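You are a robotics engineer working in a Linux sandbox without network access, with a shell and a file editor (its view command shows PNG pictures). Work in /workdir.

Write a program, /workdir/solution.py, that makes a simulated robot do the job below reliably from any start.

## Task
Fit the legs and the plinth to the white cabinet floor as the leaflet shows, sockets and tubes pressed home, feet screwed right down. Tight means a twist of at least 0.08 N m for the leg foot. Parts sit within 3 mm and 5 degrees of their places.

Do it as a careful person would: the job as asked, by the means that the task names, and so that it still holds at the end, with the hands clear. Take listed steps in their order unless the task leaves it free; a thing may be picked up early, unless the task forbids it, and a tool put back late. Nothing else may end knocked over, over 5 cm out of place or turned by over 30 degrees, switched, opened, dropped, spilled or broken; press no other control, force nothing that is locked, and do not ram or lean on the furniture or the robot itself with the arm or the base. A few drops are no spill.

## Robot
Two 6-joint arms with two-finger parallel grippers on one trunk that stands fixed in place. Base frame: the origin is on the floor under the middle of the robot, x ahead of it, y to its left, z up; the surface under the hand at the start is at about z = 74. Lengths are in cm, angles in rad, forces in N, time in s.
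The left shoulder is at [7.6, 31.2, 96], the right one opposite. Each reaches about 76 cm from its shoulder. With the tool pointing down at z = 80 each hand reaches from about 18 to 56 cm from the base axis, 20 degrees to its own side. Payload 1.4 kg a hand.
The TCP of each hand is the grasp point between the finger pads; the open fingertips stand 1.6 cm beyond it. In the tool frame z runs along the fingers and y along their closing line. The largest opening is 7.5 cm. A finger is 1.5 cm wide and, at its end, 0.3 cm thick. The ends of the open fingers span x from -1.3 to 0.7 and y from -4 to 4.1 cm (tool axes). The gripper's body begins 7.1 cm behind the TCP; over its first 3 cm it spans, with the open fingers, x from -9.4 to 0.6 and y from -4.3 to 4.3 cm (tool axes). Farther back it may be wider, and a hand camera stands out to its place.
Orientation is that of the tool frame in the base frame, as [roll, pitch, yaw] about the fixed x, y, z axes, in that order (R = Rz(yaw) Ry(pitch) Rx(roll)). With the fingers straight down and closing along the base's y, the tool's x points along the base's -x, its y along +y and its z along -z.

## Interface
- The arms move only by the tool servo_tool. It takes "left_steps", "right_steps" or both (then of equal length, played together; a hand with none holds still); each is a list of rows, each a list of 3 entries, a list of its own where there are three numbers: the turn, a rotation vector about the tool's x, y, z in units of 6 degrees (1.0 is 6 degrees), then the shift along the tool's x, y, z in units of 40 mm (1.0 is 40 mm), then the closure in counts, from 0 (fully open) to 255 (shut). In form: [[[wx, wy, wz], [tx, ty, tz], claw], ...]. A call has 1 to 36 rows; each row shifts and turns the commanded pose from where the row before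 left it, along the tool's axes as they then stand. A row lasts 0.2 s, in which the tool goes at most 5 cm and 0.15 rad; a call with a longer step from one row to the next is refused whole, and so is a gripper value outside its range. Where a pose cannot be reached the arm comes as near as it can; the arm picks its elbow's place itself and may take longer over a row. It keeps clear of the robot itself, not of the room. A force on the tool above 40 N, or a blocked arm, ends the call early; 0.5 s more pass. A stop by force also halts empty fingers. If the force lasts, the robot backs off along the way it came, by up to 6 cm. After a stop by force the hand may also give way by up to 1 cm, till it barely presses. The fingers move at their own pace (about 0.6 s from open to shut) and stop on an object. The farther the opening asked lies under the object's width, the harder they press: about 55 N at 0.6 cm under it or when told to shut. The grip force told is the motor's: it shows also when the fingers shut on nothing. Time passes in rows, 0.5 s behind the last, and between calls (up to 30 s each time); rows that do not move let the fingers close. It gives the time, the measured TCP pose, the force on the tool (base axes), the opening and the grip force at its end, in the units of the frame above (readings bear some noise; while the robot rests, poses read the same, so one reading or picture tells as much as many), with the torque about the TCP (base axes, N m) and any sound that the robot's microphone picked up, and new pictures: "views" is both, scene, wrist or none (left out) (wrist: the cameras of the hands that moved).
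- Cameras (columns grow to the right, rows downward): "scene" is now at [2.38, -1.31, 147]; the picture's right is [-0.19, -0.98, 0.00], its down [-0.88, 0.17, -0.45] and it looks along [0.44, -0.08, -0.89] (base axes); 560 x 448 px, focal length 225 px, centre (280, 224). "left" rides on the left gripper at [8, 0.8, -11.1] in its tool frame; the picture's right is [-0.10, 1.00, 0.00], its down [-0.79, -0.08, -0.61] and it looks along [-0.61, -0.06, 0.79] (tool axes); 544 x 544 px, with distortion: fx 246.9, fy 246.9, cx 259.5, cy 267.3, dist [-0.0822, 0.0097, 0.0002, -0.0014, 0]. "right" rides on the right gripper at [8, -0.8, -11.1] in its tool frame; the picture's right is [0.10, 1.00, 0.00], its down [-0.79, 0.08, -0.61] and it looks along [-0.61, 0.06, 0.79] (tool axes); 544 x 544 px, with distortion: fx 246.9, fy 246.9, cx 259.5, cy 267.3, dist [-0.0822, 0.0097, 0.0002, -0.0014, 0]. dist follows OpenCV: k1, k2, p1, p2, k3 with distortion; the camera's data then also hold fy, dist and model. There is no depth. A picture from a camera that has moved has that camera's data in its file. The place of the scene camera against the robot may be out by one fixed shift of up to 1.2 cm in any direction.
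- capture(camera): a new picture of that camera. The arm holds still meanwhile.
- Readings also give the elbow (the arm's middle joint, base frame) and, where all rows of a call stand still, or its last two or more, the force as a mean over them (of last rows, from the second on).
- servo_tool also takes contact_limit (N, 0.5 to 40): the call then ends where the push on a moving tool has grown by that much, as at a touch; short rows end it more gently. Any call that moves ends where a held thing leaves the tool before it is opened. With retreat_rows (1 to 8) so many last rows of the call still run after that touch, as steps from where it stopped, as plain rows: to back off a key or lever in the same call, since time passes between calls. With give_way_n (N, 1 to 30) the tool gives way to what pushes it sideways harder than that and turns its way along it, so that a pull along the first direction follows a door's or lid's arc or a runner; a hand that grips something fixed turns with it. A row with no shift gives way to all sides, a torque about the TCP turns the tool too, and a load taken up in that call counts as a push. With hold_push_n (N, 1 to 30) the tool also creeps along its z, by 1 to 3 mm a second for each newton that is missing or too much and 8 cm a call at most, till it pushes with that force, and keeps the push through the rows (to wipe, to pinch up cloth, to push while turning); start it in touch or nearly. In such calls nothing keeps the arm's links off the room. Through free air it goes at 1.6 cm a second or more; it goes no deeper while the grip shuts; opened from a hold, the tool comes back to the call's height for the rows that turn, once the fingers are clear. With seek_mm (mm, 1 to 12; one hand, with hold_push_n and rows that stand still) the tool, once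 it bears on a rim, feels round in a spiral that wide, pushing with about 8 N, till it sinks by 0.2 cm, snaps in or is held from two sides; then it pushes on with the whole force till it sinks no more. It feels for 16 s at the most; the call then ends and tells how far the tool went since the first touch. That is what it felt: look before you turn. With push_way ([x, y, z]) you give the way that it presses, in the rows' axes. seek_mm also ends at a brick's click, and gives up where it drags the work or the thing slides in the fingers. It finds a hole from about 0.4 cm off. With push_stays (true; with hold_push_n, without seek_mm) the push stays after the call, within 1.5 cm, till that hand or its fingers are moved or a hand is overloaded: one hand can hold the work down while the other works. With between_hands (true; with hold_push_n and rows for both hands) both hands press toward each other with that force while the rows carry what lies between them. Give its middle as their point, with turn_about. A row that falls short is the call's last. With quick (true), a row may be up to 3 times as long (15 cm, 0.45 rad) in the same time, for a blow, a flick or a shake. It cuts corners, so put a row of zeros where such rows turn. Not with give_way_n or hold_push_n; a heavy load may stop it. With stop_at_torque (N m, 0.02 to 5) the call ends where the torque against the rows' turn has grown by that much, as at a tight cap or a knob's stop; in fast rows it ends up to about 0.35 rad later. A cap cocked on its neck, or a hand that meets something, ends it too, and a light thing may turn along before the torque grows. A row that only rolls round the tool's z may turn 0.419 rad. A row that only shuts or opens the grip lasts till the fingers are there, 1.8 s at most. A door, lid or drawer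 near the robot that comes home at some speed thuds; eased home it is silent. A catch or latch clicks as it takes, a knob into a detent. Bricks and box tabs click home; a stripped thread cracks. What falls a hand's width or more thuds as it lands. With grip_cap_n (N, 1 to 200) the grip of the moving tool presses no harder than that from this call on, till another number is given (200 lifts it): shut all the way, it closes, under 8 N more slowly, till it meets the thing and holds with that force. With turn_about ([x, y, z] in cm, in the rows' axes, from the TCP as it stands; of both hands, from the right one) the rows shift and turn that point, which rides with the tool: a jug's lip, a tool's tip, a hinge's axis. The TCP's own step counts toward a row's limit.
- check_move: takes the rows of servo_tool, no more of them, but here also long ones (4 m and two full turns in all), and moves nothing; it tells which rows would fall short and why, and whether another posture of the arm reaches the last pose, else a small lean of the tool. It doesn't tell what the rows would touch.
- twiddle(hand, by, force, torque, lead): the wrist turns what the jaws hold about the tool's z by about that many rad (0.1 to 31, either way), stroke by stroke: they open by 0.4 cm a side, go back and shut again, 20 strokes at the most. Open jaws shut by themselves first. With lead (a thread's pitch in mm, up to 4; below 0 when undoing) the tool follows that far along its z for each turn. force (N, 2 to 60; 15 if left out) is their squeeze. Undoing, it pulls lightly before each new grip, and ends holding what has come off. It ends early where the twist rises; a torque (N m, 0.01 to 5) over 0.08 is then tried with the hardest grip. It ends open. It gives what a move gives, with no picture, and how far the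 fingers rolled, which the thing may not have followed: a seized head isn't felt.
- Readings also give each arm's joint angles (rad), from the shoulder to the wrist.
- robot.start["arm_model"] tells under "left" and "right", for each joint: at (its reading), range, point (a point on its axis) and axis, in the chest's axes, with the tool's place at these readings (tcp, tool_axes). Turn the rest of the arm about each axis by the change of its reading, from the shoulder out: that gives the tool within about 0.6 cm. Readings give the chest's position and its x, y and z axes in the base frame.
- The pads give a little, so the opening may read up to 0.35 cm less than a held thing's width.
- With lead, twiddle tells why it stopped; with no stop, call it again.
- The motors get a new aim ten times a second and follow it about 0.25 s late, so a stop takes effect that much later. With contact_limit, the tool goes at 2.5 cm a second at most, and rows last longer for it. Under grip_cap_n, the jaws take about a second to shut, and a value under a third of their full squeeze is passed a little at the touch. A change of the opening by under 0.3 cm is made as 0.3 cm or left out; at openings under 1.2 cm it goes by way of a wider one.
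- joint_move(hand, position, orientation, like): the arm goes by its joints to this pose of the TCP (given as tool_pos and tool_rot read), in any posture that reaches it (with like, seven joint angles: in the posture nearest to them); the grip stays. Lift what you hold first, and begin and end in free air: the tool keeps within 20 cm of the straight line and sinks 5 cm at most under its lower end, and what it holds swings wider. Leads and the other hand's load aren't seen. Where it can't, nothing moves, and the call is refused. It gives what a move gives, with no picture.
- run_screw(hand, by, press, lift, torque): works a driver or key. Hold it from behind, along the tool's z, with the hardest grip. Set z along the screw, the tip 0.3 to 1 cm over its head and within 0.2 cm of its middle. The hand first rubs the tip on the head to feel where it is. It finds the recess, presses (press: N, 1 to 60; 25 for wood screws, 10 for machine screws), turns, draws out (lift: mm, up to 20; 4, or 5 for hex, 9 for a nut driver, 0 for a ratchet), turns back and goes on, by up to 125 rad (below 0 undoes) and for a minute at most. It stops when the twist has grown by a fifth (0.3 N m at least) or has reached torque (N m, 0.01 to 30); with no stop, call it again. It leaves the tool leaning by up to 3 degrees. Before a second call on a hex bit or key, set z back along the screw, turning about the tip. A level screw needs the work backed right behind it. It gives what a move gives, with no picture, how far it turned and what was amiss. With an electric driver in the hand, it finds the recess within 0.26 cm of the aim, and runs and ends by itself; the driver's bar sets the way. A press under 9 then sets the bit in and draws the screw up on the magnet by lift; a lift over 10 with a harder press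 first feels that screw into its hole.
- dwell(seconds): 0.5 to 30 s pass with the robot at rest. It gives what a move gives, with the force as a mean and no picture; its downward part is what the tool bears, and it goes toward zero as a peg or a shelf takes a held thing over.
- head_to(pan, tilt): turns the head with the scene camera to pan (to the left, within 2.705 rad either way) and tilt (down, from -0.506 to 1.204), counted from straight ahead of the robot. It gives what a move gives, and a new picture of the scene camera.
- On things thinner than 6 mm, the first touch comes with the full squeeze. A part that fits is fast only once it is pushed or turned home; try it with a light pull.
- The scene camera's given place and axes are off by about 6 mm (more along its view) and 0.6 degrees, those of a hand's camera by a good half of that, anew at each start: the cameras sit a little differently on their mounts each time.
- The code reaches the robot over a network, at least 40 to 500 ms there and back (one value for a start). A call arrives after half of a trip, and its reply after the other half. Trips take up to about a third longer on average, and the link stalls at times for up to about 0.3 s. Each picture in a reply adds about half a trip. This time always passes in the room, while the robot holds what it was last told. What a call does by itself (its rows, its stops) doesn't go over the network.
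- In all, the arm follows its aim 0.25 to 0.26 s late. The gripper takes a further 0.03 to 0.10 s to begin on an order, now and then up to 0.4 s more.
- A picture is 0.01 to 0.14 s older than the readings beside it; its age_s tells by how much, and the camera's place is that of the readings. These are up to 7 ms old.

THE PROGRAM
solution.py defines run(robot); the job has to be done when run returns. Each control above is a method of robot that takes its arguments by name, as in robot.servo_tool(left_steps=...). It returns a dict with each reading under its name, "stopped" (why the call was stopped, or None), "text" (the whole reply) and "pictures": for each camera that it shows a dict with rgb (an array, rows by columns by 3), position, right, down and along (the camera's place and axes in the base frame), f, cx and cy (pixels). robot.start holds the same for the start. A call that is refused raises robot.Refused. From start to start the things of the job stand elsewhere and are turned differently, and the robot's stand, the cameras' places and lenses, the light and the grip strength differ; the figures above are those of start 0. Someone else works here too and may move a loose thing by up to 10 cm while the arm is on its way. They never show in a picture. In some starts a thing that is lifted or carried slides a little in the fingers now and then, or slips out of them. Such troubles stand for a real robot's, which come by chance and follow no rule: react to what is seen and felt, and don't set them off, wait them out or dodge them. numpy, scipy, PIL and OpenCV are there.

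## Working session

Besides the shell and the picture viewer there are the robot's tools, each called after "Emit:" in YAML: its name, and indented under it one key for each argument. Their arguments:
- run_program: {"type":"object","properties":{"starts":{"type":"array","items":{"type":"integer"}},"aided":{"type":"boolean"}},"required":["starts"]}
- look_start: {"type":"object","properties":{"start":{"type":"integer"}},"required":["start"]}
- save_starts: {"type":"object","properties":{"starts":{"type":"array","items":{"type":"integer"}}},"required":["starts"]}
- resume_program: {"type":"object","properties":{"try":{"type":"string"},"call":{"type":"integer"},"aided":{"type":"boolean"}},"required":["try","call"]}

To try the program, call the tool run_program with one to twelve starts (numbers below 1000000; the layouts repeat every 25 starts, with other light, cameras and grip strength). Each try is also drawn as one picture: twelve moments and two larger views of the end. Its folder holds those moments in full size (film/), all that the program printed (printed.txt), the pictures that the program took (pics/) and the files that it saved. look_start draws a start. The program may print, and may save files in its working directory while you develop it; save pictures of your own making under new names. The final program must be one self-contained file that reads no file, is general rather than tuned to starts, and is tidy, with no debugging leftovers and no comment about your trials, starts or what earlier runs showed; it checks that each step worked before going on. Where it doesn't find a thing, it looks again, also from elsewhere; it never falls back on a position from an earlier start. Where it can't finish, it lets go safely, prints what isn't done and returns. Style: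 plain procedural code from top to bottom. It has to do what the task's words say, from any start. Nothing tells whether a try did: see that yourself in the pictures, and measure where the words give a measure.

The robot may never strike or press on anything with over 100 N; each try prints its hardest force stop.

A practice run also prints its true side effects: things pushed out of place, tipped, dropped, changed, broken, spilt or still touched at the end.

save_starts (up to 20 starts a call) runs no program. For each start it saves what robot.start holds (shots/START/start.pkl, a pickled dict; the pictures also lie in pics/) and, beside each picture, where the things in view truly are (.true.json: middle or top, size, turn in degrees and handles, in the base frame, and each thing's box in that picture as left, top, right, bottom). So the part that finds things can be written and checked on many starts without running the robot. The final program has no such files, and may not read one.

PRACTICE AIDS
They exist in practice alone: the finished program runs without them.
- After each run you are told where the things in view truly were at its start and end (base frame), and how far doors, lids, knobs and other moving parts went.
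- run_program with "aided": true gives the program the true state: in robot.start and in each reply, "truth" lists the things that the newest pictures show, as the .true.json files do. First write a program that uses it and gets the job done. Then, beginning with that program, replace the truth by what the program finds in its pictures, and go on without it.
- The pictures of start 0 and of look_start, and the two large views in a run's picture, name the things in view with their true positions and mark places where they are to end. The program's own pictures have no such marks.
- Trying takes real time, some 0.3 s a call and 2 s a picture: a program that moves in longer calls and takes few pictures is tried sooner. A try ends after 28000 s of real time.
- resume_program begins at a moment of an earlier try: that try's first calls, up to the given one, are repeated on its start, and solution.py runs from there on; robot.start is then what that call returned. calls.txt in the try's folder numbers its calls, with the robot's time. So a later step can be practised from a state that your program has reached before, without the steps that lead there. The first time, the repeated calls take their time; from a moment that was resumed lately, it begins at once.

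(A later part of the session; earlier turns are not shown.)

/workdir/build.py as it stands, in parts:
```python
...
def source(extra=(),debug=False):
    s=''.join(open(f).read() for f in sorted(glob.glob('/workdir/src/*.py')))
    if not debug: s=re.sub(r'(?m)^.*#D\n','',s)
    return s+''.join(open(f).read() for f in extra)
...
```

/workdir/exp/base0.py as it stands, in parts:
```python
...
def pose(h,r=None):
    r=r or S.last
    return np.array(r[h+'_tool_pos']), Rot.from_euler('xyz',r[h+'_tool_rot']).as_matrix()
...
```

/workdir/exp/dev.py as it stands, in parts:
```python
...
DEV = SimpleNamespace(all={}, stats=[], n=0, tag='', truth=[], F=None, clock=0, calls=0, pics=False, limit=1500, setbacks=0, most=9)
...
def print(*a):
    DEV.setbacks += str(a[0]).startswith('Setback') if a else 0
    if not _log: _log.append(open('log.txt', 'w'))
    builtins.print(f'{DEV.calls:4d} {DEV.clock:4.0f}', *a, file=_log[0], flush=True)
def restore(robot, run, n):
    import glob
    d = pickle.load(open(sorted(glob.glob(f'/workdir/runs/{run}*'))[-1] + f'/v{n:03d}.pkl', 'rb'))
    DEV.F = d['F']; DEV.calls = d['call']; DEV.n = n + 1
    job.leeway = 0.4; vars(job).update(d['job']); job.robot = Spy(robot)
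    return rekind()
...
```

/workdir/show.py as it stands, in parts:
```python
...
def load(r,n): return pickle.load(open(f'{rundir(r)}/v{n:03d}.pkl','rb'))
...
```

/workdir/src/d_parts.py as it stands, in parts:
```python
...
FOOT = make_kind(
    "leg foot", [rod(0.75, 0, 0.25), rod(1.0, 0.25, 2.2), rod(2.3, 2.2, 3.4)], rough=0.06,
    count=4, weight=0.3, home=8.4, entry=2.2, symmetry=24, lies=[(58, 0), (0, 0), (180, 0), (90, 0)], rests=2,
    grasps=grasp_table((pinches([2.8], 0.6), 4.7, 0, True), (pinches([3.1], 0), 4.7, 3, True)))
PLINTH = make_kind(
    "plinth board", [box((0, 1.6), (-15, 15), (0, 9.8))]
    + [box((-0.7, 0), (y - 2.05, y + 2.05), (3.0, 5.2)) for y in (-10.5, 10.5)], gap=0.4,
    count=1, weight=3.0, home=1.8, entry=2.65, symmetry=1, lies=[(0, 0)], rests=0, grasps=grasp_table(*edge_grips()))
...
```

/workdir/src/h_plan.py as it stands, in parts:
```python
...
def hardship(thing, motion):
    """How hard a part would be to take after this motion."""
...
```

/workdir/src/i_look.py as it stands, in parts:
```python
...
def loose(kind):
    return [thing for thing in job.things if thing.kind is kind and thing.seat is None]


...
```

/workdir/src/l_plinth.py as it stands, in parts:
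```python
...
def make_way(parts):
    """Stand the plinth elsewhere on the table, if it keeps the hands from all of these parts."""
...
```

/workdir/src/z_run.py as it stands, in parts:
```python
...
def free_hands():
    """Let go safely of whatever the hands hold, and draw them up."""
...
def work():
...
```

```bash
cd /workdir && cmp solution.py solution_044.py && echo same; wc -l solution.py; ls; diff -r src src_bak15 | head -120
```

```text
same
2575 solution.py
body.py
build.py
cal.py
cal2.py
cal3.py
cams.py
cond.sh
cy.py
det.py
diag.py
dr.py
dt.py
ed.py
exp
fp.py
ih.py
ih2.py
ih3.py
ih4.py
landstat.py
lay.pkl
lay.py
lg.sh
mdata.py
mem.py
mfeat.py
mk.sh
mk2.sh
mock.py
mock2.py
mont.py
mouth.txt
off.py
pics
pl.py
plot.py
poses.pkl
runs
s1.txt
s2.txt
sb.sh
sg.py
shots
show.py
shp.py
shp2.py
simplan.py
slips.py
solution.py
solution_044.py
src
src_bak10
src_bak11
src_bak12
src_bak13
src_bak14
src_bak15
src_bak4
src_bak5
src_bak6
src_bak7
src_bak8
src_bak9
start0
t.py
tw.py
v
watch.py
why.py
zv.py
diff -r src/h_plan.py src_bak15/h_plan.py
134d133
< AWKWARD = 20.0
255c254
<     return min(np.min(costs), AWKWARD) + 0.2 * max(out - 58, 0) ** 2
---
>     return min(np.min(costs), 20) + 0.2 * max(out - 58, 0) ** 2
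333c332
<     if plan.cost > TOUCH_COST and thing.kind is not PLINTH and hardship(thing, np.eye(4)) >= AWKWARD:
---
>     if plan.cost > TOUCH_COST and hardship(thing, np.eye(4)) >= 20:
diff -r src/l_plinth.py src_bak15/l_plinth.py
275,291d274
< def make_way(parts):
<     """Stand the plinth elsewhere on the table, if it keeps the hands from all of these parts."""
<     if not parts or not loose(PLINTH) or any(hardship(part, np.eye(4)) < AWKWARD for part in parts):
<         return
<     plinth = loose(PLINTH)[0]
<     ways = np.concatenate([middle(part) + np.outer(np.linspace(0, 0.6, 20), to_shoulder(part)) for part in parts])
<     grid = plane_grid(np.arange(-12, 13, 4), np.arange(-60, 61, 3), 0).reshape(-1, 3)
<     places = np.vstack([plinth.pose[None], (shift(grid)[:, None] @ resting(PLINTH, step=30)).reshape(-1, 4, 4)])
<     bases = apply(places, np.linspace(*ENDS * [1, 1.1, 0], 12))
<     off_the_ways = norm(bases[:, :, None] - ways, axis=-1).min((1, 2)) > 9
<     free = gaps_to([other for other in all_but(plinth) if other is not job.bench[0]], bases, 3).min(0) > 3.5
<     places = places[off_the_ways & free & (distance(job.bench[0].kind.shape, bases).max(1) < 0.1)]
<     if len(places) and not off_the_ways[0]:
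<         onward = (reach_costs(PLINTH, places, HOVER) + reach_costs(PLINTH, PLINTH_STANDS, HOVER).min(0)).min((1, 2))
<         put_down(*bring(PLINTH, places[onward <= max(onward.min(), 12)]))
< 
< 
diff -r src/z_run.py src_bak15/z_run.py
74,75d73
<         if thorough:
<             make_way(loose(kind))
```

```bash
cd /workdir && cat exp/e24.py; echo ------; cat src/z_run.py; echo ------; sed -n 225,345p src/h_plan.py; ls exp runs | tail -80
```

```text
import traceback
def run(robot):
    restore(robot, '042_start257', 150)
    t = job.things[-1]; t.seat = 0; t.fast = True; t.pose = seats(CLIP, 0)[0]
    try:
        DEV.most = 6; DEV.limit = 900
        for k, l in steps_left()[:1]: print(persist(k, l))
    except Exception:
        print(traceback.format_exc()[-900:])
------
# ---------------------------------------------------------------- the job

def seated(kind, leg):
    return next((thing for thing in job.things if thing.kind is kind and thing.seat == leg), None)


def steps_left():
    return [(kind, leg) for kind in SMALL_PARTS + [PLINTH] for leg in range(kind.count)
            if not (seated(kind, leg) and seated(kind, leg).fast)]


def fit_part(kind, leg):
    if kind is PLINTH:
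        return fit_plinth()
    skill, finish = {SOCKET: (set_socket, press_home), TUBE: (set_tube, press_home),
                     CLIP: (set_clip, press_home), FOOT: (set_foot, screw_down)}[kind]
    job.heard = ""
    thing = seated(kind, leg) or set_part(kind, leg, skill)
    if not thing.fast:
        finish(thing)


def sunk(arm):
    """Whether the load has already gone into a seat."""
    kind, place = arm.load.kind, spot(load_pose(arm))
    return norm((LEGS - place)[:, :2], axis=1).min() < 0.6 and place[2] < kind.home + kind.entry - 0.3


def free_hands():
    """Let go safely of whatever the hands hold, and draw them up."""
    job.squeeze = 200
    for arm in job.arms:
        arm.thrust = 0
        if arm.opening < 0.12:
            arm.load = None
        if arm.load and sunk(arm):
            let_go(arm, HOVER + 4)
        elif arm.load:
            set_aside(arm)
        elif job.bench and not parked(arm):
            set_fingers(arm, arm.opening + 1.0, 3)
            follow(arm, upward_path(arm, max(14 - tool_pose(arm)[2, 3], 0)), rest=0)


def recover(kind, leg, thorough):
    """After a setback: free the hands and find out anew where things are."""
    busy = [arm for arm in job.arms if not parked(arm)]
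    place = spot(tool_pose(busy[0])) if busy else LEGS[leg]
    for arm in busy:
        arm.shunned.append(arm.motor)
    free_hands()
    if kind is PLINTH:
        if missing(PLINTH) or thorough:
            job.things = [thing for thing in job.things if thing.kind is not PLINTH]
            views = [scene_view()]
            look_at(place * [1, 1, 0] + plane_grid(*[np.arange(-12, 13, 6)] * 2, 3).reshape(-1, 3), Z, 32, views, 3)
            pose = find_plinth(views)
            job.things += [] if pose is None else [make_thing(PLINTH, pose)]
        return
    views = []
    if not seated(kind, leg) and norm((place - LEGS[leg])[:2]) < 6:
        job.things = [thing for thing in job.things if thing.seat is not None or norm((middle(thing) - LEGS[leg])[:2]) > 3]
        look_at(LEGS[[leg]] + (kind.home + kind.height) * Z, Z, 14, views, 2)
        job.things.append(make_thing(kind, seats(kind, leg)[0]))
        job.things[-1].fast = kind is not FOOT and "snap" in job.heard
        below = seated(SOCKET if kind is TUBE else TUBE, leg)
        if not inspect(job.things[-1], leg, views) and below and "pop" in job.heard and not inspect(below, leg, views):
            raise Setback(f"the {below.kind.name} has come off")
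    if not seated(kind, leg):
        if missing(kind):
            survey(views, place, 14)
        if missing(kind) or thorough:
            survey(views + [scene_view()])
        if thorough:
            make_way(loose(kind))


def persist(kind, leg):
    """Work at one step till another one is due. Each setback brings a fresh look and a plan that may be tighter."""
    for arm in job.arms:
        arm.shunned = []
    for attempt in range(10):
        job.leeway = min(0.4 + 0.1 * attempt, 0.8)
        try:
            if attempt:
                recover(kind, leg, thorough=attempt % 3 == 0)
            fit_part(kind, leg)
        except Setback as why:
            print(f"Setback with {kind.name} {leg + 1}: {why}")
        if steps_left()[:1] != [(kind, leg)]:
            return True
    return False


def work():
    for _ in range(len(steps_left()) + 6):
        if not steps_left() or not persist(*steps_left()[0]):
            break
    steps = steps_left()
    for _ in range(3):
        try:
            if steps:
                free_hands()
            for arm in job.arms:
                park(arm)
        except Setback as why:
            print(f"Setback in clearing the hands: {why}")
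    print("Not done: " + ", ".join(f"{kind.name} {leg + 1}" for kind, leg in steps) if steps else "All parts are fitted.")


def run(robot):
    robot = Spy(robot)  #D
    vars(job).update(robot=robot, things=[], bench=[], whites={}, heard="", squeeze=200, rakings=0, leeway=0.4,
                     dice=np.random.default_rng(0))
    job.arms = [make_arm("left", 1), make_arm("right", -1)]
    for _ in range(3):
        try:
            first_look()
        except Setback as why:
            print(f"Setback in looking round: {why}")
        else:
            return work()
    print("Not done: no part is fitted.")
------
        way, moves = [to_go[:len(starts)].argmin()], []
        if np.isinf(to_go[way[0]]):
            return Record(thing=thing, cost=np.inf)
        while role[way[-1]] != "goal":
            moves.append(np.unravel_index(total[way[-1]].argmin(), total.shape[1:]))
            way.append(onward[(slice(None),) + moves[-1]].argmin())
        if checked[way].all():
            break
        for p in (p for p in way if not checked[p]):
            checked[p] = True
            costs[p] -= guess
            stages = [(grasps.widths + 1, make_thing(kind, places[p]))] + [(7.5, thing)] * int(p < len(starts) and askew[p] > 0)
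            for opening, itself in stages:
                costs[p] = [with_crowding(row, arm, places[p] @ grasps.poses, opening, all_but(thing) + [itself])
                            for arm, row in zip(job.arms, costs[p])]
    arm, grasp, width = job.arms[moves[0][0]], grasps.poses[moves[0][1]], grasps.widths[moves[0][1]]
    pick = places[way[0]] @ grasp
    openings = np.full(5, 7.5) if askew[way[0]] else width + np.linspace(3.6 if kind is PLINTH else 2.2, 1, 5)
    opening = openings[crowding(arm, np.array([pick] * 5), openings, all_but(thing) + [thing]).argmin()]
    return Record(thing=thing, cost=to_go[way[0]], moves=len(moves), arm=arm, pick=pick, grip=inv(grasp),
                  width=width, opening=opening, place=places[way[1]])


def hardship(thing, motion):
    """How hard a part would be to take after this motion."""
    moved, grasps = make_thing(thing.kind, motion @ thing.pose), thing.kind.grasps
    costs = [with_crowding(row, arm, moved.pose @ grasps.poses, grasps.widths + 1.5, all_but(thing) + [moved])
             for arm, row in zip(job.arms, reach_costs(thing.kind, moved.pose[None], HOVER)[0])]
    edges = apply(moved.pose, thing.kind.edges[:, :3])
    out = min(norm((edges - spot(arm.shoulder))[:, :2], axis=1).min() for arm in job.arms)
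    return min(np.min(costs), AWKWARD) + 0.2 * max(out - 58, 0) ** 2


def make_drag(tips, drawbacks, motions, opening=0.0, rolls=False):
    """The fingertips start at one of the tips; fingers that are open then shut on the part."""
    return Record(tips=tips, drawbacks=drawbacks, motions=motions, opening=opening, rolls=rolls)


def tube_drags(tube, way_in):
    """A lying tube is drawn along by its near end, swung round by that end, or rolled under a finger."""
    def tips(*ranges, beyond=0.0):
        offsets = np.array(list(product(*ranges)))
        return middle(tube) - beyond * inward + offsets @ [axis, behind, Z], offsets ** 2 @ [0.6, 0, 2]

    inward, axis = unit(way_in), tube.pose[:3, 2] * np.sign(tube.pose[:3, 2] @ way_in)
    angle = np.arcsin(np.cross(axis, inward)[2])
    behind, pivot = np.sign(angle) * np.cross(axis, Z), shift(middle(tube) - 2 * axis)
    for shares in np.linspace(0, [1, 0.6], 7).T:
        yield make_drag(*tips([2.2, 3], [0], [-0.1, 0.3], beyond=0.3), shift(np.outer(7 * shares, inward)), opening=4.3)
        yield make_drag(*tips([1.8, 2.5, 3.2], [2.4, 3, 3.8], [0, 0.4, 0.8]), pivot @ turn(Z, angle * shares) @ inv(pivot))
    for length in (3, 2.2, 1.5, 1, 0.6) if abs(angle) > 30 * DEG else ():
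        yield make_drag(*tips([0.5, 1.7, 2.8, 3.6], [0], np.arange(-0.6, 1.1, 0.4), beyond=(length + 0.4) / abs(np.sin(angle))),
                        shift(np.outer(np.linspace(0, -length, 7), behind)), rolls=True)


def hooking_drags(thing, way_in):
    """Other parts are hooked by a rim or a side, or pinched. Those at the end of the arm's reach go straight in."""
    bottom, widest = apply(thing.pose, thing.kind.edges[:, :3])[:, 2].min(), 25 if norm(way_in) > 70 else 100
    behind, aside, height = (a.ravel() for a in np.meshgrid(np.arange(-4, 6, 0.5), np.arange(-3, 3.1, 1), [0.6, 1.2, 1.8]))
    for length, swerve in product([10, 7, 4], range(-widest, widest + 1, 25)):
        way = spot(turn(Z, swerve * DEG), unit(way_in))
        tips = middle(thing) * [1, 1, 0] + np.c_[-behind, aside, height + bottom] @ [way, np.cross(Z, way), Z]
        ahead = distance(thing.kind.shape, apply(inv(thing.pose), tips[:, None] + np.outer(np.arange(0, 2.6, 0.1), way)))
        biting = (ahead[:, 0] > 0.6) & (ahead.min(1) < -0.1)
        yield make_drag(tips[biting], (aside ** 2 + 2 * height ** 2)[biting], shift(np.outer(np.linspace(0, length, 7), way)))
    short, height = (a.ravel() for a in np.meshgrid(np.arange(-0.4, 2, 0.4), [1.0, 1.5, 2.0]))
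    tips = middle(thing) * [1, 1, 0] + np.c_[short, height + bottom] @ [unit(way_in), Z]
    for length in (8, 4):
        yield make_drag(tips, 10 + 10 * (short + 0.4) ** 2 + height ** 2, shift(np.outer(np.linspace(0, length, 7), unit(way_in))), 7.2)


def nearest_arm(thing):
    return min(job.arms, key=lambda arm: norm(middle(thing) - spot(arm.shoulder)))


def to_shoulder(thing):
    return (spot(nearest_arm(thing).shoulder) - middle(thing)) * [1, 1, 0]


def plan_rake(arm, tube):
    """The first and last tool pose of the stroke that best rolls a lying tube nearer under the held one."""
    axis = tube.pose[:3, 2] * np.sign(tube.pose[:3, 2] @ to_shoulder(tube))
    behind = np.cross(axis, Z) * np.sign(np.cross(Z, axis) @ to_shoulder(tube))
    along, beyond, slant, roll = (a.ravel() for a in np.meshgrid(
        np.arange(0, 3.1, 0.5), np.arange(0.2, 3.3, 0.3), np.arange(45, 76, 2.5), range(-110, 111, 10)))
    hands, touch = aimed(arm, middle(tube), slant, 0, roll), middle(tube) + np.outer(along, axis)
    ahead = -(hands @ arm.grip)[:, :3, 2]
    above = unit(np.cross(axis, ahead)) * np.sign(np.cross(axis, behind)[2])
    ends = touch + 2.5 * above + beyond[:, None] * ahead
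    rims = ends - 1.6 * above - touch
    lengths = rims @ behind - 0.4
    first = shift(ends - spot(hands @ arm.grip)) @ hands
    last = shift(np.outer(-2 * lengths, behind) + np.outer(0.9 - rims[:, 2], Z)) @ first
    costs = np.where((lengths > 0.3) & (rims[:, 2] > -1.2), 0.1 * along ** 2 - 3 * lengths, np.inf)
    for poses in (first, last):
        costs += 0.3 * (joint_strain(arm, poses) + joint_strain(arm, shift(HOVER * Z) @ poses))
        costs = with_crowding(costs, arm, poses, arm.width, all_but(tube))
    if np.isinf(costs.min()):
        raise Setback("a leg tube lies too far out")
    print('  rake', *(round(float(a[costs.argmin()]), 1) for a in (along, beyond, slant, roll, lengths, costs)), posture(arm, first[costs.argmin()]))  #D
    return first[costs.argmin()], last[costs.argmin()]


def plan_drag(thing):
    """The easiest stroke of the fingertips that moves a far or hemmed-in part toward where it can be taken."""
    plan = Record(thing=thing, cost=np.inf)
    if norm(to_shoulder(thing)) > 56:
        plan = better_drag(plan, np.arange(20, 76, 5), [0], [0, -25, 25, -45, 45, -75, 75, -100, 100])
    if plan.cost > TOUCH_COST and thing.kind is not PLINTH and hardship(thing, np.eye(4)) >= AWKWARD:
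        plan = better_drag(plan, np.arange(0, 76, 5), np.arange(-30, 31, 15), np.arange(-120, 121, 15))
    return plan


def better_drag(best, *attitudes):
    """The best of a plan so far and all strokes with the hand at these slants, sideways leans and rolls."""
    thing = best.thing
    arm, now = nearest_arm(thing), hardship(thing, np.eye(4))
    edges, others = apply(thing.pose, thing.kind.edges[::3, :3]) + 0.5 * Z, all_but(thing)
    slant, sideways, roll = (a.ravel() for a in np.meshgrid(*attitudes))
    drags = tube_drags if thing.kind is TUBE and abs(thing.pose[2, 2]) < 0.5 else hooking_drags
    for drag in drags(thing, to_shoulder(thing)):
030_start32
030_start44
030_start7
031_start19
031_start24
031_start32
031_start44
031_start69
031_start7
032_start11
032_start14
032_start15
032_start17
032_start19
032_start21
032_start23
032_start5
032_start6
032_start8
033_start12
033_start14
033_start17
033_start20
033_start24
033_start36
033_start48
033_start9
034_start32
034_start50
034_start51
034_start52
034_start53
034_start57
034_start60
034_start66
034_start68
034_start72
035_start32
036_start32
037_start100
037_start101
037_start102
037_start103
037_start104
037_start105
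037_start106
037_start107
037_start108
037_start109
042_start100
042_start103
042_start106
042_start108
042_start109
042_start217
042_start242
042_start257
042_start271
042_start275
043_start257
044_start110
044_start111
044_start112
044_start113
044_start114
044_start115
044_start116
044_start117
044_start118
044_start119
045_start120
045_start121
045_start122
045_start123
045_start124
045_start125
045_start126
045_start127
045_start128
045_start129
```

```bash
cd /workdir && sed -n 150,330p src/l_plinth.py; cat build.py
```

```text
    return min(arm.opening for arm in job.arms) > 1


def bear(plinth, pose, rows, **options):
    """Carry the plinth in both hands straight to a pose."""
    poses = nudged(plinth.pose, np.outer(eased(rows), step_to(plinth.pose, pose)))
    paths = {arm: posture(arm, poses @ inv(arm.grip), -0.1) for arm in job.arms}
    if any(np.isnan(path).any() for path in paths.values()):
        raise Setback("a pose is out of reach")
    follow_together(paths, **options)
    if not both_hold():
        job.things.remove(plinth)
        raise Setback("the plinth slipped from the hands")
    plinth.pose = joined([load_pose(arm) for arm in job.arms])
    plinth_note(plinth, pose)  #D
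    if options.get("picture"):
        regrip(plinth)


def off_seat(plinth):
    return apply(plinth.pose, SLOTS) - apply(PLINTH_SEAT, SLOTS)


def hooked(plinth):
    return np.all((off_seat(plinth) > -1.2) & (off_seat(plinth) < [0.4, 1.2, PLINTH.entry - 0.5]))


def lift_over(plinth, goal, **options):
    """Carry the plinth up and over the legs, till it is above a goal."""
    for pose in (plinth.pose, goal):
        bear(plinth, shift((FLOOR_TOP + LEG_HEIGHT + 1.5 - pose[2, 3]) * Z) @ pose, 16, **options)


def hook_on(plinth):
    """Draw the plinth's back against the tabs and let its slots down on them."""
    lift_over(plinth, shift(1.2 * X) @ PLINTH_SEAT, picture=True)
    for aside, pull in [(0, 0.4), (0, 0.7), (0.25, 0.55), (-0.25, 0.55), (0, 1.0)]:
        entry = shift([0, aside, PLINTH.entry]) @ PLINTH_SEAT @ turn(Y, -2 * DEG)
        bear(plinth, shift([1.2, 0, 2.4]) @ entry, 12, picture=True)
        bear(plinth, shift([0.7, 0, 1.2]) @ entry, 4)
        bear(plinth, shift([-pull, 0, 1.0]) @ entry, 5, rest=1)
        bear(plinth, shift([-pull, 0, -1.3]) @ entry, 8, rest=1, picture=True)
        if hooked(plinth):
            return
        bear(plinth, shift(1.2 * Z) @ entry, 6, rest=1)
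    raise Setback("the plinth's slots do not go onto the tabs")


def let_down(plinth):
    """Lower the hooked plinth onto the cabinet floor, midway in the play of its slots."""
    aside = -plinth.stray
    for _ in range(4):
        bear(plinth, shift([0, aside, 0.8]) @ PLINTH_SEAT, 4, rest=1)
        bear(plinth, shift([0, aside, -0.6]) @ PLINTH_SEAT, 6, rest=1, picture=True)
        miss = plinth.pose[1, 3] + plinth.stray
        if abs(miss) < 0.12 and off_seat(plinth)[:, 2].max() < 0.2:
            break
        aside -= 0.8 * miss


def pinch(plinth):
    """Take the plinth by both ends."""
    for arm in sorted(job.arms, key=parked):
        plan_pinch(arm, plinth)
        ready_fingers(arm, arm.width + 1.5)
        take_up_command(arm)
        follow(arm, route(arm, posture(arm, shift(1.3 * HOVER * Z) @ plinth.pose @ inv(arm.grip), 0)))
    see_plinth(plinth)
    for arm in job.arms:
        land(arm, plinth.pose @ inv(arm.grip), height=HOVER)
    job.squeeze = 20
    for arm in job.arms:
        arm.claw = closure(0)
    play({arm: [arm.command] * 5 for arm in job.arms}, picture=True)
    regrip(plinth)
    for arm in job.arms:
        arm.thrust = PLINTH.weight / 2 * Z - 4 * arm.side * Y


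def release_both():
    for arm in job.arms:
        arm.thrust = 0
    play({arm: [arm.motor] * 2 for arm in job.arms})
    for arm in job.arms:
        arm.claw = closure(arm.opening + 0.8)
    play({arm: [arm.command] * 3 for arm in job.arms})
    job.squeeze = 200
    follow_together({arm: upward_path(arm, 1.3 * HOVER) for arm in job.arms}, picture=True)


def see_hanging(plinth):
    """See where the plinth has come to rest, and how far along that is from where the hands took it to be.

    The views of its ends show little of that, so its back is looked at, too.
    """
    reckoned, views = plinth.pose[1, 3], []
    see_plinth(plinth)
    look_at(apply(plinth.pose, ENDS + 4 * Z), unit(Z - X), 28, views, 2)
    for view in views:
        pose, share = fit(view, PLINTH, plinth.pose, spread([0.05, 0.15, 0.05], [0, 0.5, 0]), [plinth])
        print(f'    back v{view.n} {share:.2f} cal {view.share:.2f}', spot(view.pose).round(), mmdeg(step_to(PLINTH_SEAT, pose)), versus(PLINTH, pose))  #D
        plinth.pose = shift((share > 0.35) * 0.7 * (pose[1, 3] - plinth.pose[1, 3]) * Y) @ plinth.pose
    plinth.stray = np.clip(plinth.pose[1, 3] - reckoned, -0.2, 0.2)


def hang_plinth(plinth):
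    """Hang the plinth on the clips; if that fails, stand it between the legs again."""
    pinch(plinth)
    try:
        if not hooked(plinth):
            hook_on(plinth)
        let_down(plinth)
    except Setback:
        if both_hold():
            lift_over(plinth, PLINTH_STANDS[-1])
            bear(plinth, shift(-0.3 * Z) @ PLINTH_STANDS[-1], 16)
        raise
    finally:
        release_both()
    see_hanging(plinth)
    if np.any(abs(off_seat(plinth)) > [0.3, 0.2, 0.3]):
        raise Setback("the plinth does not hang in its place")
    plinth.seat, plinth.fast = 0, True


def make_way(parts):
    """Stand the plinth elsewhere on the table, if it keeps the hands from all of these parts."""
    if not parts or not loose(PLINTH) or any(hardship(part, np.eye(4)) < AWKWARD for part in parts):
        return
    plinth = loose(PLINTH)[0]
    ways = np.concatenate([middle(part) + np.outer(np.linspace(0, 0.6, 20), to_shoulder(part)) for part in parts])
    grid = plane_grid(np.arange(-12, 13, 4), np.arange(-60, 61, 3), 0).reshape(-1, 3)
    places = np.vstack([plinth.pose[None], (shift(grid)[:, None] @ resting(PLINTH, step=30)).reshape(-1, 4, 4)])
    bases = apply(places, np.linspace(*ENDS * [1, 1.1, 0], 12))
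    off_the_ways = norm(bases[:, :, None] - ways, axis=-1).min((1, 2)) > 9
    free = gaps_to([other for other in all_but(plinth) if other is not job.bench[0]], bases, 3).min(0) > 3.5
    places = places[off_the_ways & free & (distance(job.bench[0].kind.shape, bases).max(1) < 0.1)]
    if len(places) and not off_the_ways[0]:
        onward = (reach_costs(PLINTH, places, HOVER) + reach_costs(PLINTH, PLINTH_STANDS, HOVER).min(0)).min((1, 2))
        put_down(*bring(PLINTH, places[onward <= max(onward.min(), 12)]))


def fit_plinth():
    if not any(abs(middle(plinth)[:2]).max() < 12 for plinth in loose(PLINTH)):
        put_down(*bring(PLINTH, PLINTH_STANDS))
    plinth = loose(PLINTH)[0]
    if middle(plinth)[0] < LEGS[0, 0]:
        for leg in range(CLIP.count):
            square_clip(seated(CLIP, leg))
    hang_plinth(plinth)


import sys,glob,re
def source(extra=(),debug=False):
    s=''.join(open(f).read() for f in sorted(glob.glob('/workdir/src/*.py')))
    if not debug: s=re.sub(r'(?m)^.*#D\n','',s)
    return s+''.join(open(f).read() for f in extra)
if __name__=='__main__':
    extra=(['exp/dev.py']+[a for a in sys.argv[1:] if a!='dev']) if len(sys.argv)>1 else []
    s=source(extra,bool(extra)); compile(s,'solution.py','exec'); open('solution.py','w').write(s); print(s.count('\n'),'lines')
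```

```bash
cd /workdir && cmp solution.py solution_044.py && echo same; grep -n "def restore" -A32 exp/dev.py; ls runs/042_start108 | head -30; sed -n 520,535p runs/042_start108/calls.txt | cut -c1-140; grep -n "103" runs/042_start108/printed.txt | head
```

```text
same
55:def restore(robot, run, n):
56-    import glob
57-    d = pickle.load(open(sorted(glob.glob(f'/workdir/runs/{run}*'))[-1] + f'/v{n:03d}.pkl', 'rb'))
58-    DEV.F = d['F']; DEV.calls = d['call']; DEV.n = n + 1
59-    job.leeway = 0.4; vars(job).update(d['job']); job.robot = Spy(robot)
60-    return rekind()
61-def rekind():
62-    kinds = {k.name: k for k in globals().values() if isinstance(k, SimpleNamespace) and hasattr(k, 'edges') and hasattr(k, 'name')}
63-    for t in job.things + job.bench + [a.load for a in job.arms if a.load]: t.kind = kinds.get(t.kind.name, t.kind)
64-    return job.arms
65-KINDS = {k.name: k for k in (SOCKET, TUBE, CLIP, FOOT, PLINTH)}
66-def true_thing(t, F):
67-    k = KINDS[t['name']]; c = np.array(t['centre']) - F; yaw = t['yaw']; tilt = t['tilt']
68-    if k is TUBE and tilt > 45: yaw += 180
69-    if k is CLIP: yaw += 90
70-    if k is PLINTH: yaw += 90
71-    return make_thing(k, shift(c) @ turn(Z, yaw * DEG) @ turn(Y, (tilt if tilt > 8 else 0) * DEG) @ shift(-k.middle))
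72-def true_bench(F):
73-    return [make_thing(k, np.eye(4)) for k in (make_kind('table',[box((-22,48),(-65,65),(-3,0))],gap=4), FLOOR, STOPS)] + [make_thing(TRUNK, shift(-F)),make_thing(BLOCK,shift([-8,-28.5,0])),make_thing(RACK,shift([-.5,-41.15,0])@turn(Z,-90*DEG))]
74-def true_goals(kind, leg):
75-    if kind is PLINTH: return shift([8.6, 0, kind.home])[None]
76-    return shift(LEGS[leg] + kind.home * Z) @ turn(Z, np.arange(kind.symmetry) * 2 * np.pi / kind.symmetry)
77-def mmdeg(d): return '[%s | %s]' % (' '.join('%.1f' % x for x in d[:3] * 10), ' '.join('%.1f' % x for x in d[3:] / DEG))
78-def versus(kind, P):
79-    c = spot(P, kind.middle); t = near_truth(kind.name, c) if DEV.F is not None else None
80-    return '' if t is None else '<%s y%.0f t%.0f/%.0f>' % (' '.join('%.1f' % x for x in (c - t[0]) * 10), t[1], t[2], lean(P) / DEG)
81-def guess_note(found, peak, best, others, strict):
82-    c = spot(best.pose, best.kind.middle)
83-    if not DEV.all: return
84-    t = min(DEV.all.values(), key=lambda t: norm(t['centre'] - DEV.F - c)); d = c - t['centre'] + DEV.F
85-    good = t['name'] == best.kind.name and norm(d) < 1 and (abs(lean(best.pose) / DEG - t['tilt']) < 20 or best.kind is TUBE)
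86-    DEV.stats.append((good, best.kind.name, best.merit, best.edges, best.area, others[0].merit))
87-    if good != found and (found or not strict): print('   guess BAD', found, c.round(), t['name'], t['tilt'], d.round(1), 'pk%.2f' % peak, ' | '.join('%s%.0f %.0f/%.0f e%.0f' % (g.kind.name.split()[1], lean(g.pose) / DEG, g.merit, g.area, g.edges) for g in [best] + others[:2]))
calls.txt
film
film.png
log.txt
mouth.txt
pics
printed.txt
solution.py
trace.pk
v000.pkl
v001.pkl
v002.pkl
v003.pkl
v004.pkl
v005.pkl
v006.pkl
v007.pkl
v008.pkl
v009.pkl
v010.pkl
v011.pkl
v012.pkl
v013.pkl
v014.pkl
v015.pkl
v016.pkl
v017.pkl
v018.pkl
v019.pkl
v020.pkl
520 1468.3 s servo_tool
521 1471.1 s servo_tool
522 1474.1 s servo_tool
523 1475.3 s servo_tool
524 1476.2 s joint_move
525 1479.4 s servo_tool
526 1482.2 s servo_tool
527 1485.2 s servo_tool
528 1486.4 s servo_tool
529 1487.2 s joint_move
530 1490.5 s servo_tool
531 1492.5 s servo_tool
532 1494.1 s servo_tool
533 1495.3 s servo_tool
534 1496.8 s servo_tool
535 1498.0 s servo_tool
```

```bash
cd /workdir && cat > /tmp/q.py <<'EOF'
import pickle,sys
sys.argv=['x']
import build
ns={'__name__':'sol'}
exec(build.source(['exp/dev.py'],True),ns)
import __main__
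for n in (101,102,103,104):
    try:
        d=pickle.load(open(f'runs/042_start108/v{n:03d}.pkl','rb'))
        print(n,d['call'],[(t.kind.name,t.seat,t.pose[:3,3].round(1).tolist()) for t in d['job']['things'] if t.seat is None],[a.load and a.load.kind.name for a in d['job']['arms']])
    except Exception as e: print(n,e)
EOF
cp /tmp/q.py q_.py; python3 q_.py; rm q_.py; sed -n 1,54p exp/dev.py
```

```text
101 520 [('plinth board', None, [-0.6, -41.1, 0.0]), ('leg foot', None, [-12.6, -36.7, 0.8])] [None, None]
102 525 [('plinth board', None, [-0.6, -41.1, 0.0]), ('leg foot', None, [-12.6, -36.7, 0.8])] [None, None]
103 530 [('plinth board', None, [-0.6, -41.1, 0.0]), ('leg foot', None, [-12.6, -36.7, 0.8])] [None, None]
104 541 [('plinth board', None, [-0.6, -41.1, 0.0]), ('leg foot', None, [-12.6, -36.7, 0.8])] [None, None]

# ======== dev harness
import pickle, time, os, sys, types
sys.modules['rec'] = types.ModuleType('rec'); sys.modules['rec'].Record = Record; Record.__module__ = 'rec'
np.set_printoptions(precision=2, suppress=True, linewidth=200)
DEV = SimpleNamespace(all={}, stats=[], n=0, tag='', truth=[], F=None, clock=0, calls=0, pics=False, limit=1500, setbacks=0, most=9)
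class Spy:
    def __init__(s, r):
        s.r = r; s.start = r.start; s.Refused = r.Refused; s.note(r.start)
    def note(s, out):
        if 'clock' in out: DEV.clock = out['clock']
        if out.get('truth') is not None:
            DEV.truth = out['truth']
            for t in DEV.truth: DEV.all[t['name'], tuple(t['centre'])] = t
            for t in DEV.truth:
                if DEV.F is None and t['name'] == 'plinth board': DEV.F = np.array([t['centre'][0] + .5, t['centre'][1] + 41.6, 74])
    def __getattr__(s, k):
        f = getattr(s.r, k)
        def g(**kw):
            DEV.calls += 1
            if DEV.calls > DEV.limit or DEV.setbacks > DEV.most: raise RuntimeError('dev limit')
            out = f(**kw); s.note(out)
            for key in out:
                if 'sound' in key or 'heard' in key: out[key] in ('snap',None) or print(f'      {key}: {out[key]}')
            return out
        return g
def truth(name):
    return [(np.array(t['centre']) - DEV.F, t['yaw'], t['tilt']) for t in DEV.truth if name in t['name']]
def near_truth(name, p):
    L = truth(name)
    return min(L, key=lambda t: norm(t[0] - p)) if L else None
class Light(pickle.Pickler):
    def reducer_override(s, o):
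        if isinstance(o, Record) and hasattr(o, 'edges') and o.name != 'table': return Record, (), dict(name=o.name)
        return NotImplemented
def dump(view):
    d = dict(rgb=view.rgb.astype(np.uint8), pose=view.pose, lens=view.lens, dist=view.dist, tag=DEV.tag, truth=DEV.truth, F=DEV.F, call=DEV.calls)
    if view.arm: d.update(hand=view.arm.name, tool=view.tool, opening=view.arm.opening, holes=view.holes)
    d['job'] = {k: v for k, v in vars(job).items() if k != 'robot'}
    keep = [a.reply for a in job.arms]
    for a in job.arms: a.reply = {k: v for k, v in a.reply.items() if k != 'pictures'}
    for a in job.arms:
        if hasattr(a, 'sample_view'): a.sample_view.free = a.sample_view.free.astype(np.uint8)
    Light(open(f'v{DEV.n:03d}.pkl', 'wb')).dump(d); view.n = DEV.n; DEV.n += 1
    for a, r in zip(job.arms, keep): a.reply = r
_hand_view = hand_view
def hand_view(arm):
    v = _hand_view(arm); dump(v); return v
import builtins
_log = []
def print(*a):
    DEV.setbacks += str(a[0]).startswith('Setback') if a else 0
    if not _log: _log.append(open('log.txt', 'w'))
    builtins.print(f'{DEV.calls:4d} {DEV.clock:4.0f}', *a, file=_log[0], flush=True)
```

```bash
cd /workdir && cat > exp/e25.py <<'EOF'
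import traceback
def run(robot):
    global AWKWARD
    restore(robot, '042_start108', 103)
    try:
        DEV.most = 8; DEV.limit = 1100
        print('hardship', [hardship(p, np.eye(4)) for p in loose(FOOT)])
        free_hands()
        AWKWARD = 0.0
        try:
            make_way(loose(FOOT))
        except Setback as why:
            print('Setback in make_way', why)
        AWKWARD = 20.0
        print('plinth now', [(p.pose[:3, 3].round(1), round(np.degrees(np.arctan2(p.pose[1, 0], p.pose[0, 0])))) for p in loose(PLINTH)])
        print('hardship', [hardship(p, np.eye(4)) for p in loose(FOOT)])
        work()
    except Exception:
        print(traceback.format_exc()[-900:])
EOF
python3 build.py exp/e25.py
```

```text
2779 lines
```

Emit:
resume_program:
  try: "042_start108"
  call: 530
  aided: true

```text
start 108: the program ran to its end; ended at 1980 s after 171 calls; force stops 0; side effects: none; picture: runs/046_start108/film.png
truly, at the start (base frame, cm): plinth clip middle [63.1, -35.3, 75.7], turned 90.0 degrees; plinth clip middle [62.9, -26.3, 75.7], turned 127.0 degrees; plinth board middle [44.0, -45.6, 78.9], turned -180.0 degrees; leg socket middle [29.8, 17.3, 75.6], turned 36.0 degrees; leg tube middle [66.0, 16.1, 75.6], turned -74.0 degrees; leg foot middle [47.0, -39.8, 75.7], turned 53.0 degrees; leg socket middle [31.1, 31.5, 75.6], turned -39.0 degrees; leg tube middle [56.4, 22.4, 75.6], turned 90.0 degrees; leg foot middle [26.0, -24.4, 75.7], turned -161.0 degrees; leg socket middle [40.8, 15.6, 75.6], turned 10.0 degrees; leg tube middle [43.0, 24.6, 75.6], turned 27.0 degrees; leg foot middle [32.9, -41.7, 75.7], turned -25.0 degrees; leg socket middle [44.6, 40.6, 75.6], turned 50.0 degrees; leg tube middle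 [55.0, 31.7, 75.6], turned -173.0 degrees; leg foot middle [59.9, -52.2, 75.7], turned 155.0 degrees; cabinet floor middle [44.5, -4.0, 74.9], turned -90.0 degrees
truly, at the end (base frame, cm): plinth clip middle [50.3, 6.5, 79.7], turned -90.0 degrees; plinth clip middle [50.4, -14.6, 79.7], turned -90.0 degrees; plinth board middle [53.6, -4.1, 80.7], turned -90.0 degrees; leg socket middle [49.6, -14.6, 76.5], turned 0.0 degrees; leg tube middle [35.9, 6.4, 80.4], turned -127.0 degrees; leg foot middle [49.6, -14.6, 84.2], turned -175.0 degrees; leg socket middle [35.9, -14.6, 76.5], turned 180.0 degrees; leg tube middle [49.6, 6.4, 80.4], turned -131.0 degrees; leg foot middle [35.9, -14.6, 84.2], turned 13.0 degrees; leg socket middle [49.6, 6.4, 76.4], turned 0.0 degrees; leg tube middle [49.6, -14.6, 80.4], turned -75.0 degrees; leg foot middle [35.9, 6.4, 84.2], turned 120.0 degrees; leg socket middle [35.9, 6.4, 76.5], turned 0.0 degrees; leg tube middle [35.9, -14.6, 80.4], turned -90.0 degrees; leg foot middle [49.6, 6.4, 84.1], turned -144.0 degrees
```

```bash
cd /workdir && cp solution_044.py solution.py; grep -n -i "hardship\|plinth now\|Setback\|Traceback\|All parts\|Not done\|plan" runs/046_start108/log.txt | cut -c1-200 | head -40; head -40 runs/046_start108/log.txt | cut -c1-170
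```

```text
1: 530 1490 hardship [20.0]
9: 546 1527 plinth now [(array([ -4. , -53.6,   0. ]), -90)]
10: 546 1527 hardship [np.float32(1.6388738)]
18: 571 1588 Setback with leg foot 4: something is in the way of the fingers
71: 701 1980 All parts are fitted.
 530 1490 hardship [20.0]
 532 1494 take plinth board [ -1. -42.   5.] right slant 0 moves 1 cost 6
 532 1494     clear by 1 [0.77 1.71]
 535 1504   close v104 0.69 cover 0.81 cal 0 0.82 1 [2.0 -1.1 -0.0 | 0.0 0.0 1.0] <1.2 -0.1 -0.0 y-180 t0/0>
 537 1509     short [1.9 1.1 3.5 | 0.1 -0.2 0.1]
 539 1512   shut 1.46 [-0.5 0.5 -0.9 | -0.1 -0.0 0.2]
 542 1518   in hand v105 cal 0 0.79 0 0.98 0.98 0.97 ('[0.0 -0.0 1.2 | 0.3 0.0 -0.1]', '<0.9 -0.4 0.9 y180 t0/0>')
 542 1518   hover slant 0 v105 q [-0.65  0.88 -0.55  1.2  -0.03 -0.56]
 546 1527 plinth now [(array([ -4. , -53.6,   0. ]), -90)]
 546 1527 hardship [np.float32(1.6388738)]
 546 1527   stroke right slant 0 span 190
 546 1527     clear by 1 [0.64 1.34]
 556 1551     v106 shut [-0.7 0.2 -1.0 | 4.73 9.7 end [-1.1 2.5 -3.3 | -0.2 0.2 0.7] 4.66 0.17 74 z 8.47 0.72 <-0.1 0.9 -0.3 y13 t0/0>
 561 1563     v107 shut [0.2 0.1 -1.6 4.69 13.5 end [-3.8 6.4 -2.7 | 0.2 0.4 1.9] 4.66 0.26 50 z 8.44 0.74 <1.0 0.4 -0.6 y13 t0/0>
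 566 1575     v108 shut [-0.1 -0.6 -0.2 | 4.69 13.6 end [-4.2 6.5 -2.7 | 0.1 0.4 2.6] 4.62 0.32 78 z 8.44 0.73 <0.9 0.8 -0.6 y13 t0/0>
 567 1577 take leg foot [-12. -38.   2.] right slant 8 moves 1 cost 11
 569 1583   close v109 0.77 cover 0.97 cal 0 0.00 0 [0.8 1.0 -0.0 | -0.1 -0.9 -2.8] <0.1 -0.5 -0.0 y-25 t58/57>
 571 1588 Setback with leg foot 4: something is in the way of the fingers
 573 1592 take leg foot [-12. -38.   2.] right slant 22 moves 1 cost 14
 575 1595   close v110 0.75 cover 0.97 cal 0 0.78 0 [0.2 1.3 0.0 | 0.2 0.0 -0.2] <0.2 0.8 -0.0 y-25 t58/57>
 578 1602   shut 4.56 [1.1 -1.0 2.0 | 0.1 -0.2 -0.1]
 581 1612   in hand v111 cal 0 0.84 4 0.74 0.28 0.77 ('[-0.2 -0.5 0.7 | -0.2 -0.2 -0.0]', '<0.4 -0.3 0.1 y119 t0/0>')
 581 1612   hover slant 35 v111 q [ 0.78  0.53 -0.1   0.77  0.53 -0.87]
 584 1618     land [0. 0.] [ 0.2 -0.4] [-0.6 0.9 -8.8 | 0.1 0.3 0.2]  
 587 1623   SET leg foot 3 fast False v112 0.72 [0.1 -0.8 12.3 | -0.3 -0.1 0.1] <1.0 1.0 -13.0 y120 t0/0>
 587 1623   stroke right slant 10 span 190
 596 1651     v113 shut [0.0 0.9 -0.5 | 4.76 6.1 end [-0.4 -0.6 -3.3 | -0.1 -0.0 -0.1] 4.76 0.15 190 z 9.46 0.70 <1.4 0.7 -0.4 y-71 t0/0>
 601 1670     v114 shut [1.4 -1.2 1.5 | 4.66 12.4 end [-1.2 0.8 -0.7 | 0.1 0.0 0.0] 4.66 0.13 190 z 9.30 0.75 <1.2 0.7 -0.0 y99 t0/0>
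 606 1690     v115 shut [1.5 -1.0 1.0 | 4.66 11.9 end [-1.3 1.2 0.2 | 0.1 0.1 0.2] 4.66 0.15 190 z 9.16 0.73 <1.4 0.7 -0.4 y-90 t0/0>
 611 1709     v116 shut [1.6 -0.8 2.4 | 4.73 12.8 end [-1.2 1.0 0.4 | 0.2 -0.0 0.1] 4.73 0.11 190 z 8.99 0.70 <1.3 0.7 -0.1 y80 t0/0>
 616 1728     v117 shut [1.5 -1.0 2.0 |  4.66 12.8 end [-1.5 0.8 0.3 | 0.2 -0.0 0.0] 4.66 0.13 190 z 8.84 0.75 <1.3 0.7 -0.6 y-110 t0/0>
 621 1747     v118 shut [1.6 -0.8 1.8 | 4.69 8.1 end [-1.5 1.1 0.4 | 0.1 0.1 0.0] 4.69 0.12 190 z 8.68 0.73 <1.4 0.7 -0.2 y60 t0/0>
 626 1766     v119 shut [2.0 -1.2 1.4 |  4.73 12.1 end [-1.7 1.1 -0.2 | 0.2 0.3 0.2] 4.73 0.13 190 z 8.53 0.72 <1.3 0.7 0.3 y-130 t0/0>
 631 1781     v120 shut [1.6 -0.8 2.4 | 4.66 12.7 end [-2.9 1.8 -2.0 | 0.1 0.2 1.3] 4.69 0.31 190 z 8.44 0.66 <0.9 1.0 -0.6 y120 t0/0>
 636 1792     v121 shut [-1.0 -0.2 0.6  4.66 12.3 end [-1.5 0.7 -2.0 | -0.1 0.2 1.5] 4.69 0.34 50 z 8.45 0.65 <0.9 0.7 -0.5 y120 t0/0>
 637 1794 take plinth board [ -4. -54.   5.] right slant 0 moves 1 cost 6
 639 1802   close v122 0.68 cover 0.91 cal 0 0.72 0 [0.0 0.1 -0.0 | 0.0 0.0 0.2] <0.0 -0.9 -0.0 y180 t0/0>
 641 1807     short [1.4 0.6 2.6 | 0.1 -0.3 -0.1]
 643 1810   shut 1.46 [0.3 0.2 -0.6 | -0.0 -0.1 0.0]
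 646 1819   in hand v123 cal 0 0.83 2 0.85 0.87 0.84 ('[-2.4 0.0 -4.1 | 0.5 1.1 -0.3]', '<-0.2 -1.2 -4.8 y-90 t0/2>')
```

View /workdir/runs/046_start108/film.png

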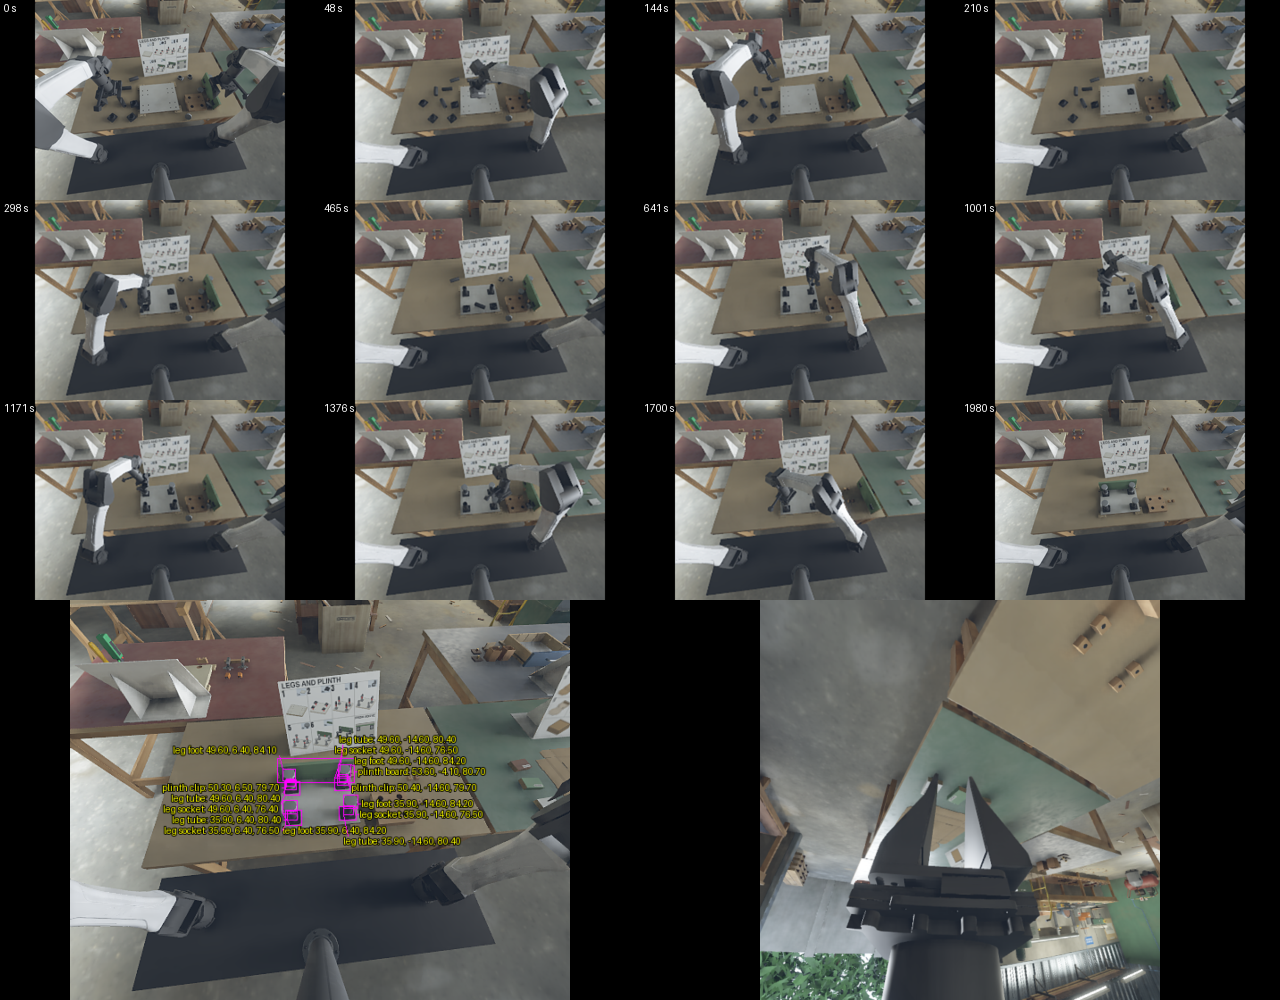

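```bash
cd /workdir && python3 build.py && cp solution.py solution_047.py && cp -r src src_bak16 && grep -c "#D\|DEV\|Spy" solution.py; python3 -m pyflakes solution.py 2>&1 | head
```

```text
2595 lines
0
python3.13: No module named pyflakes
```

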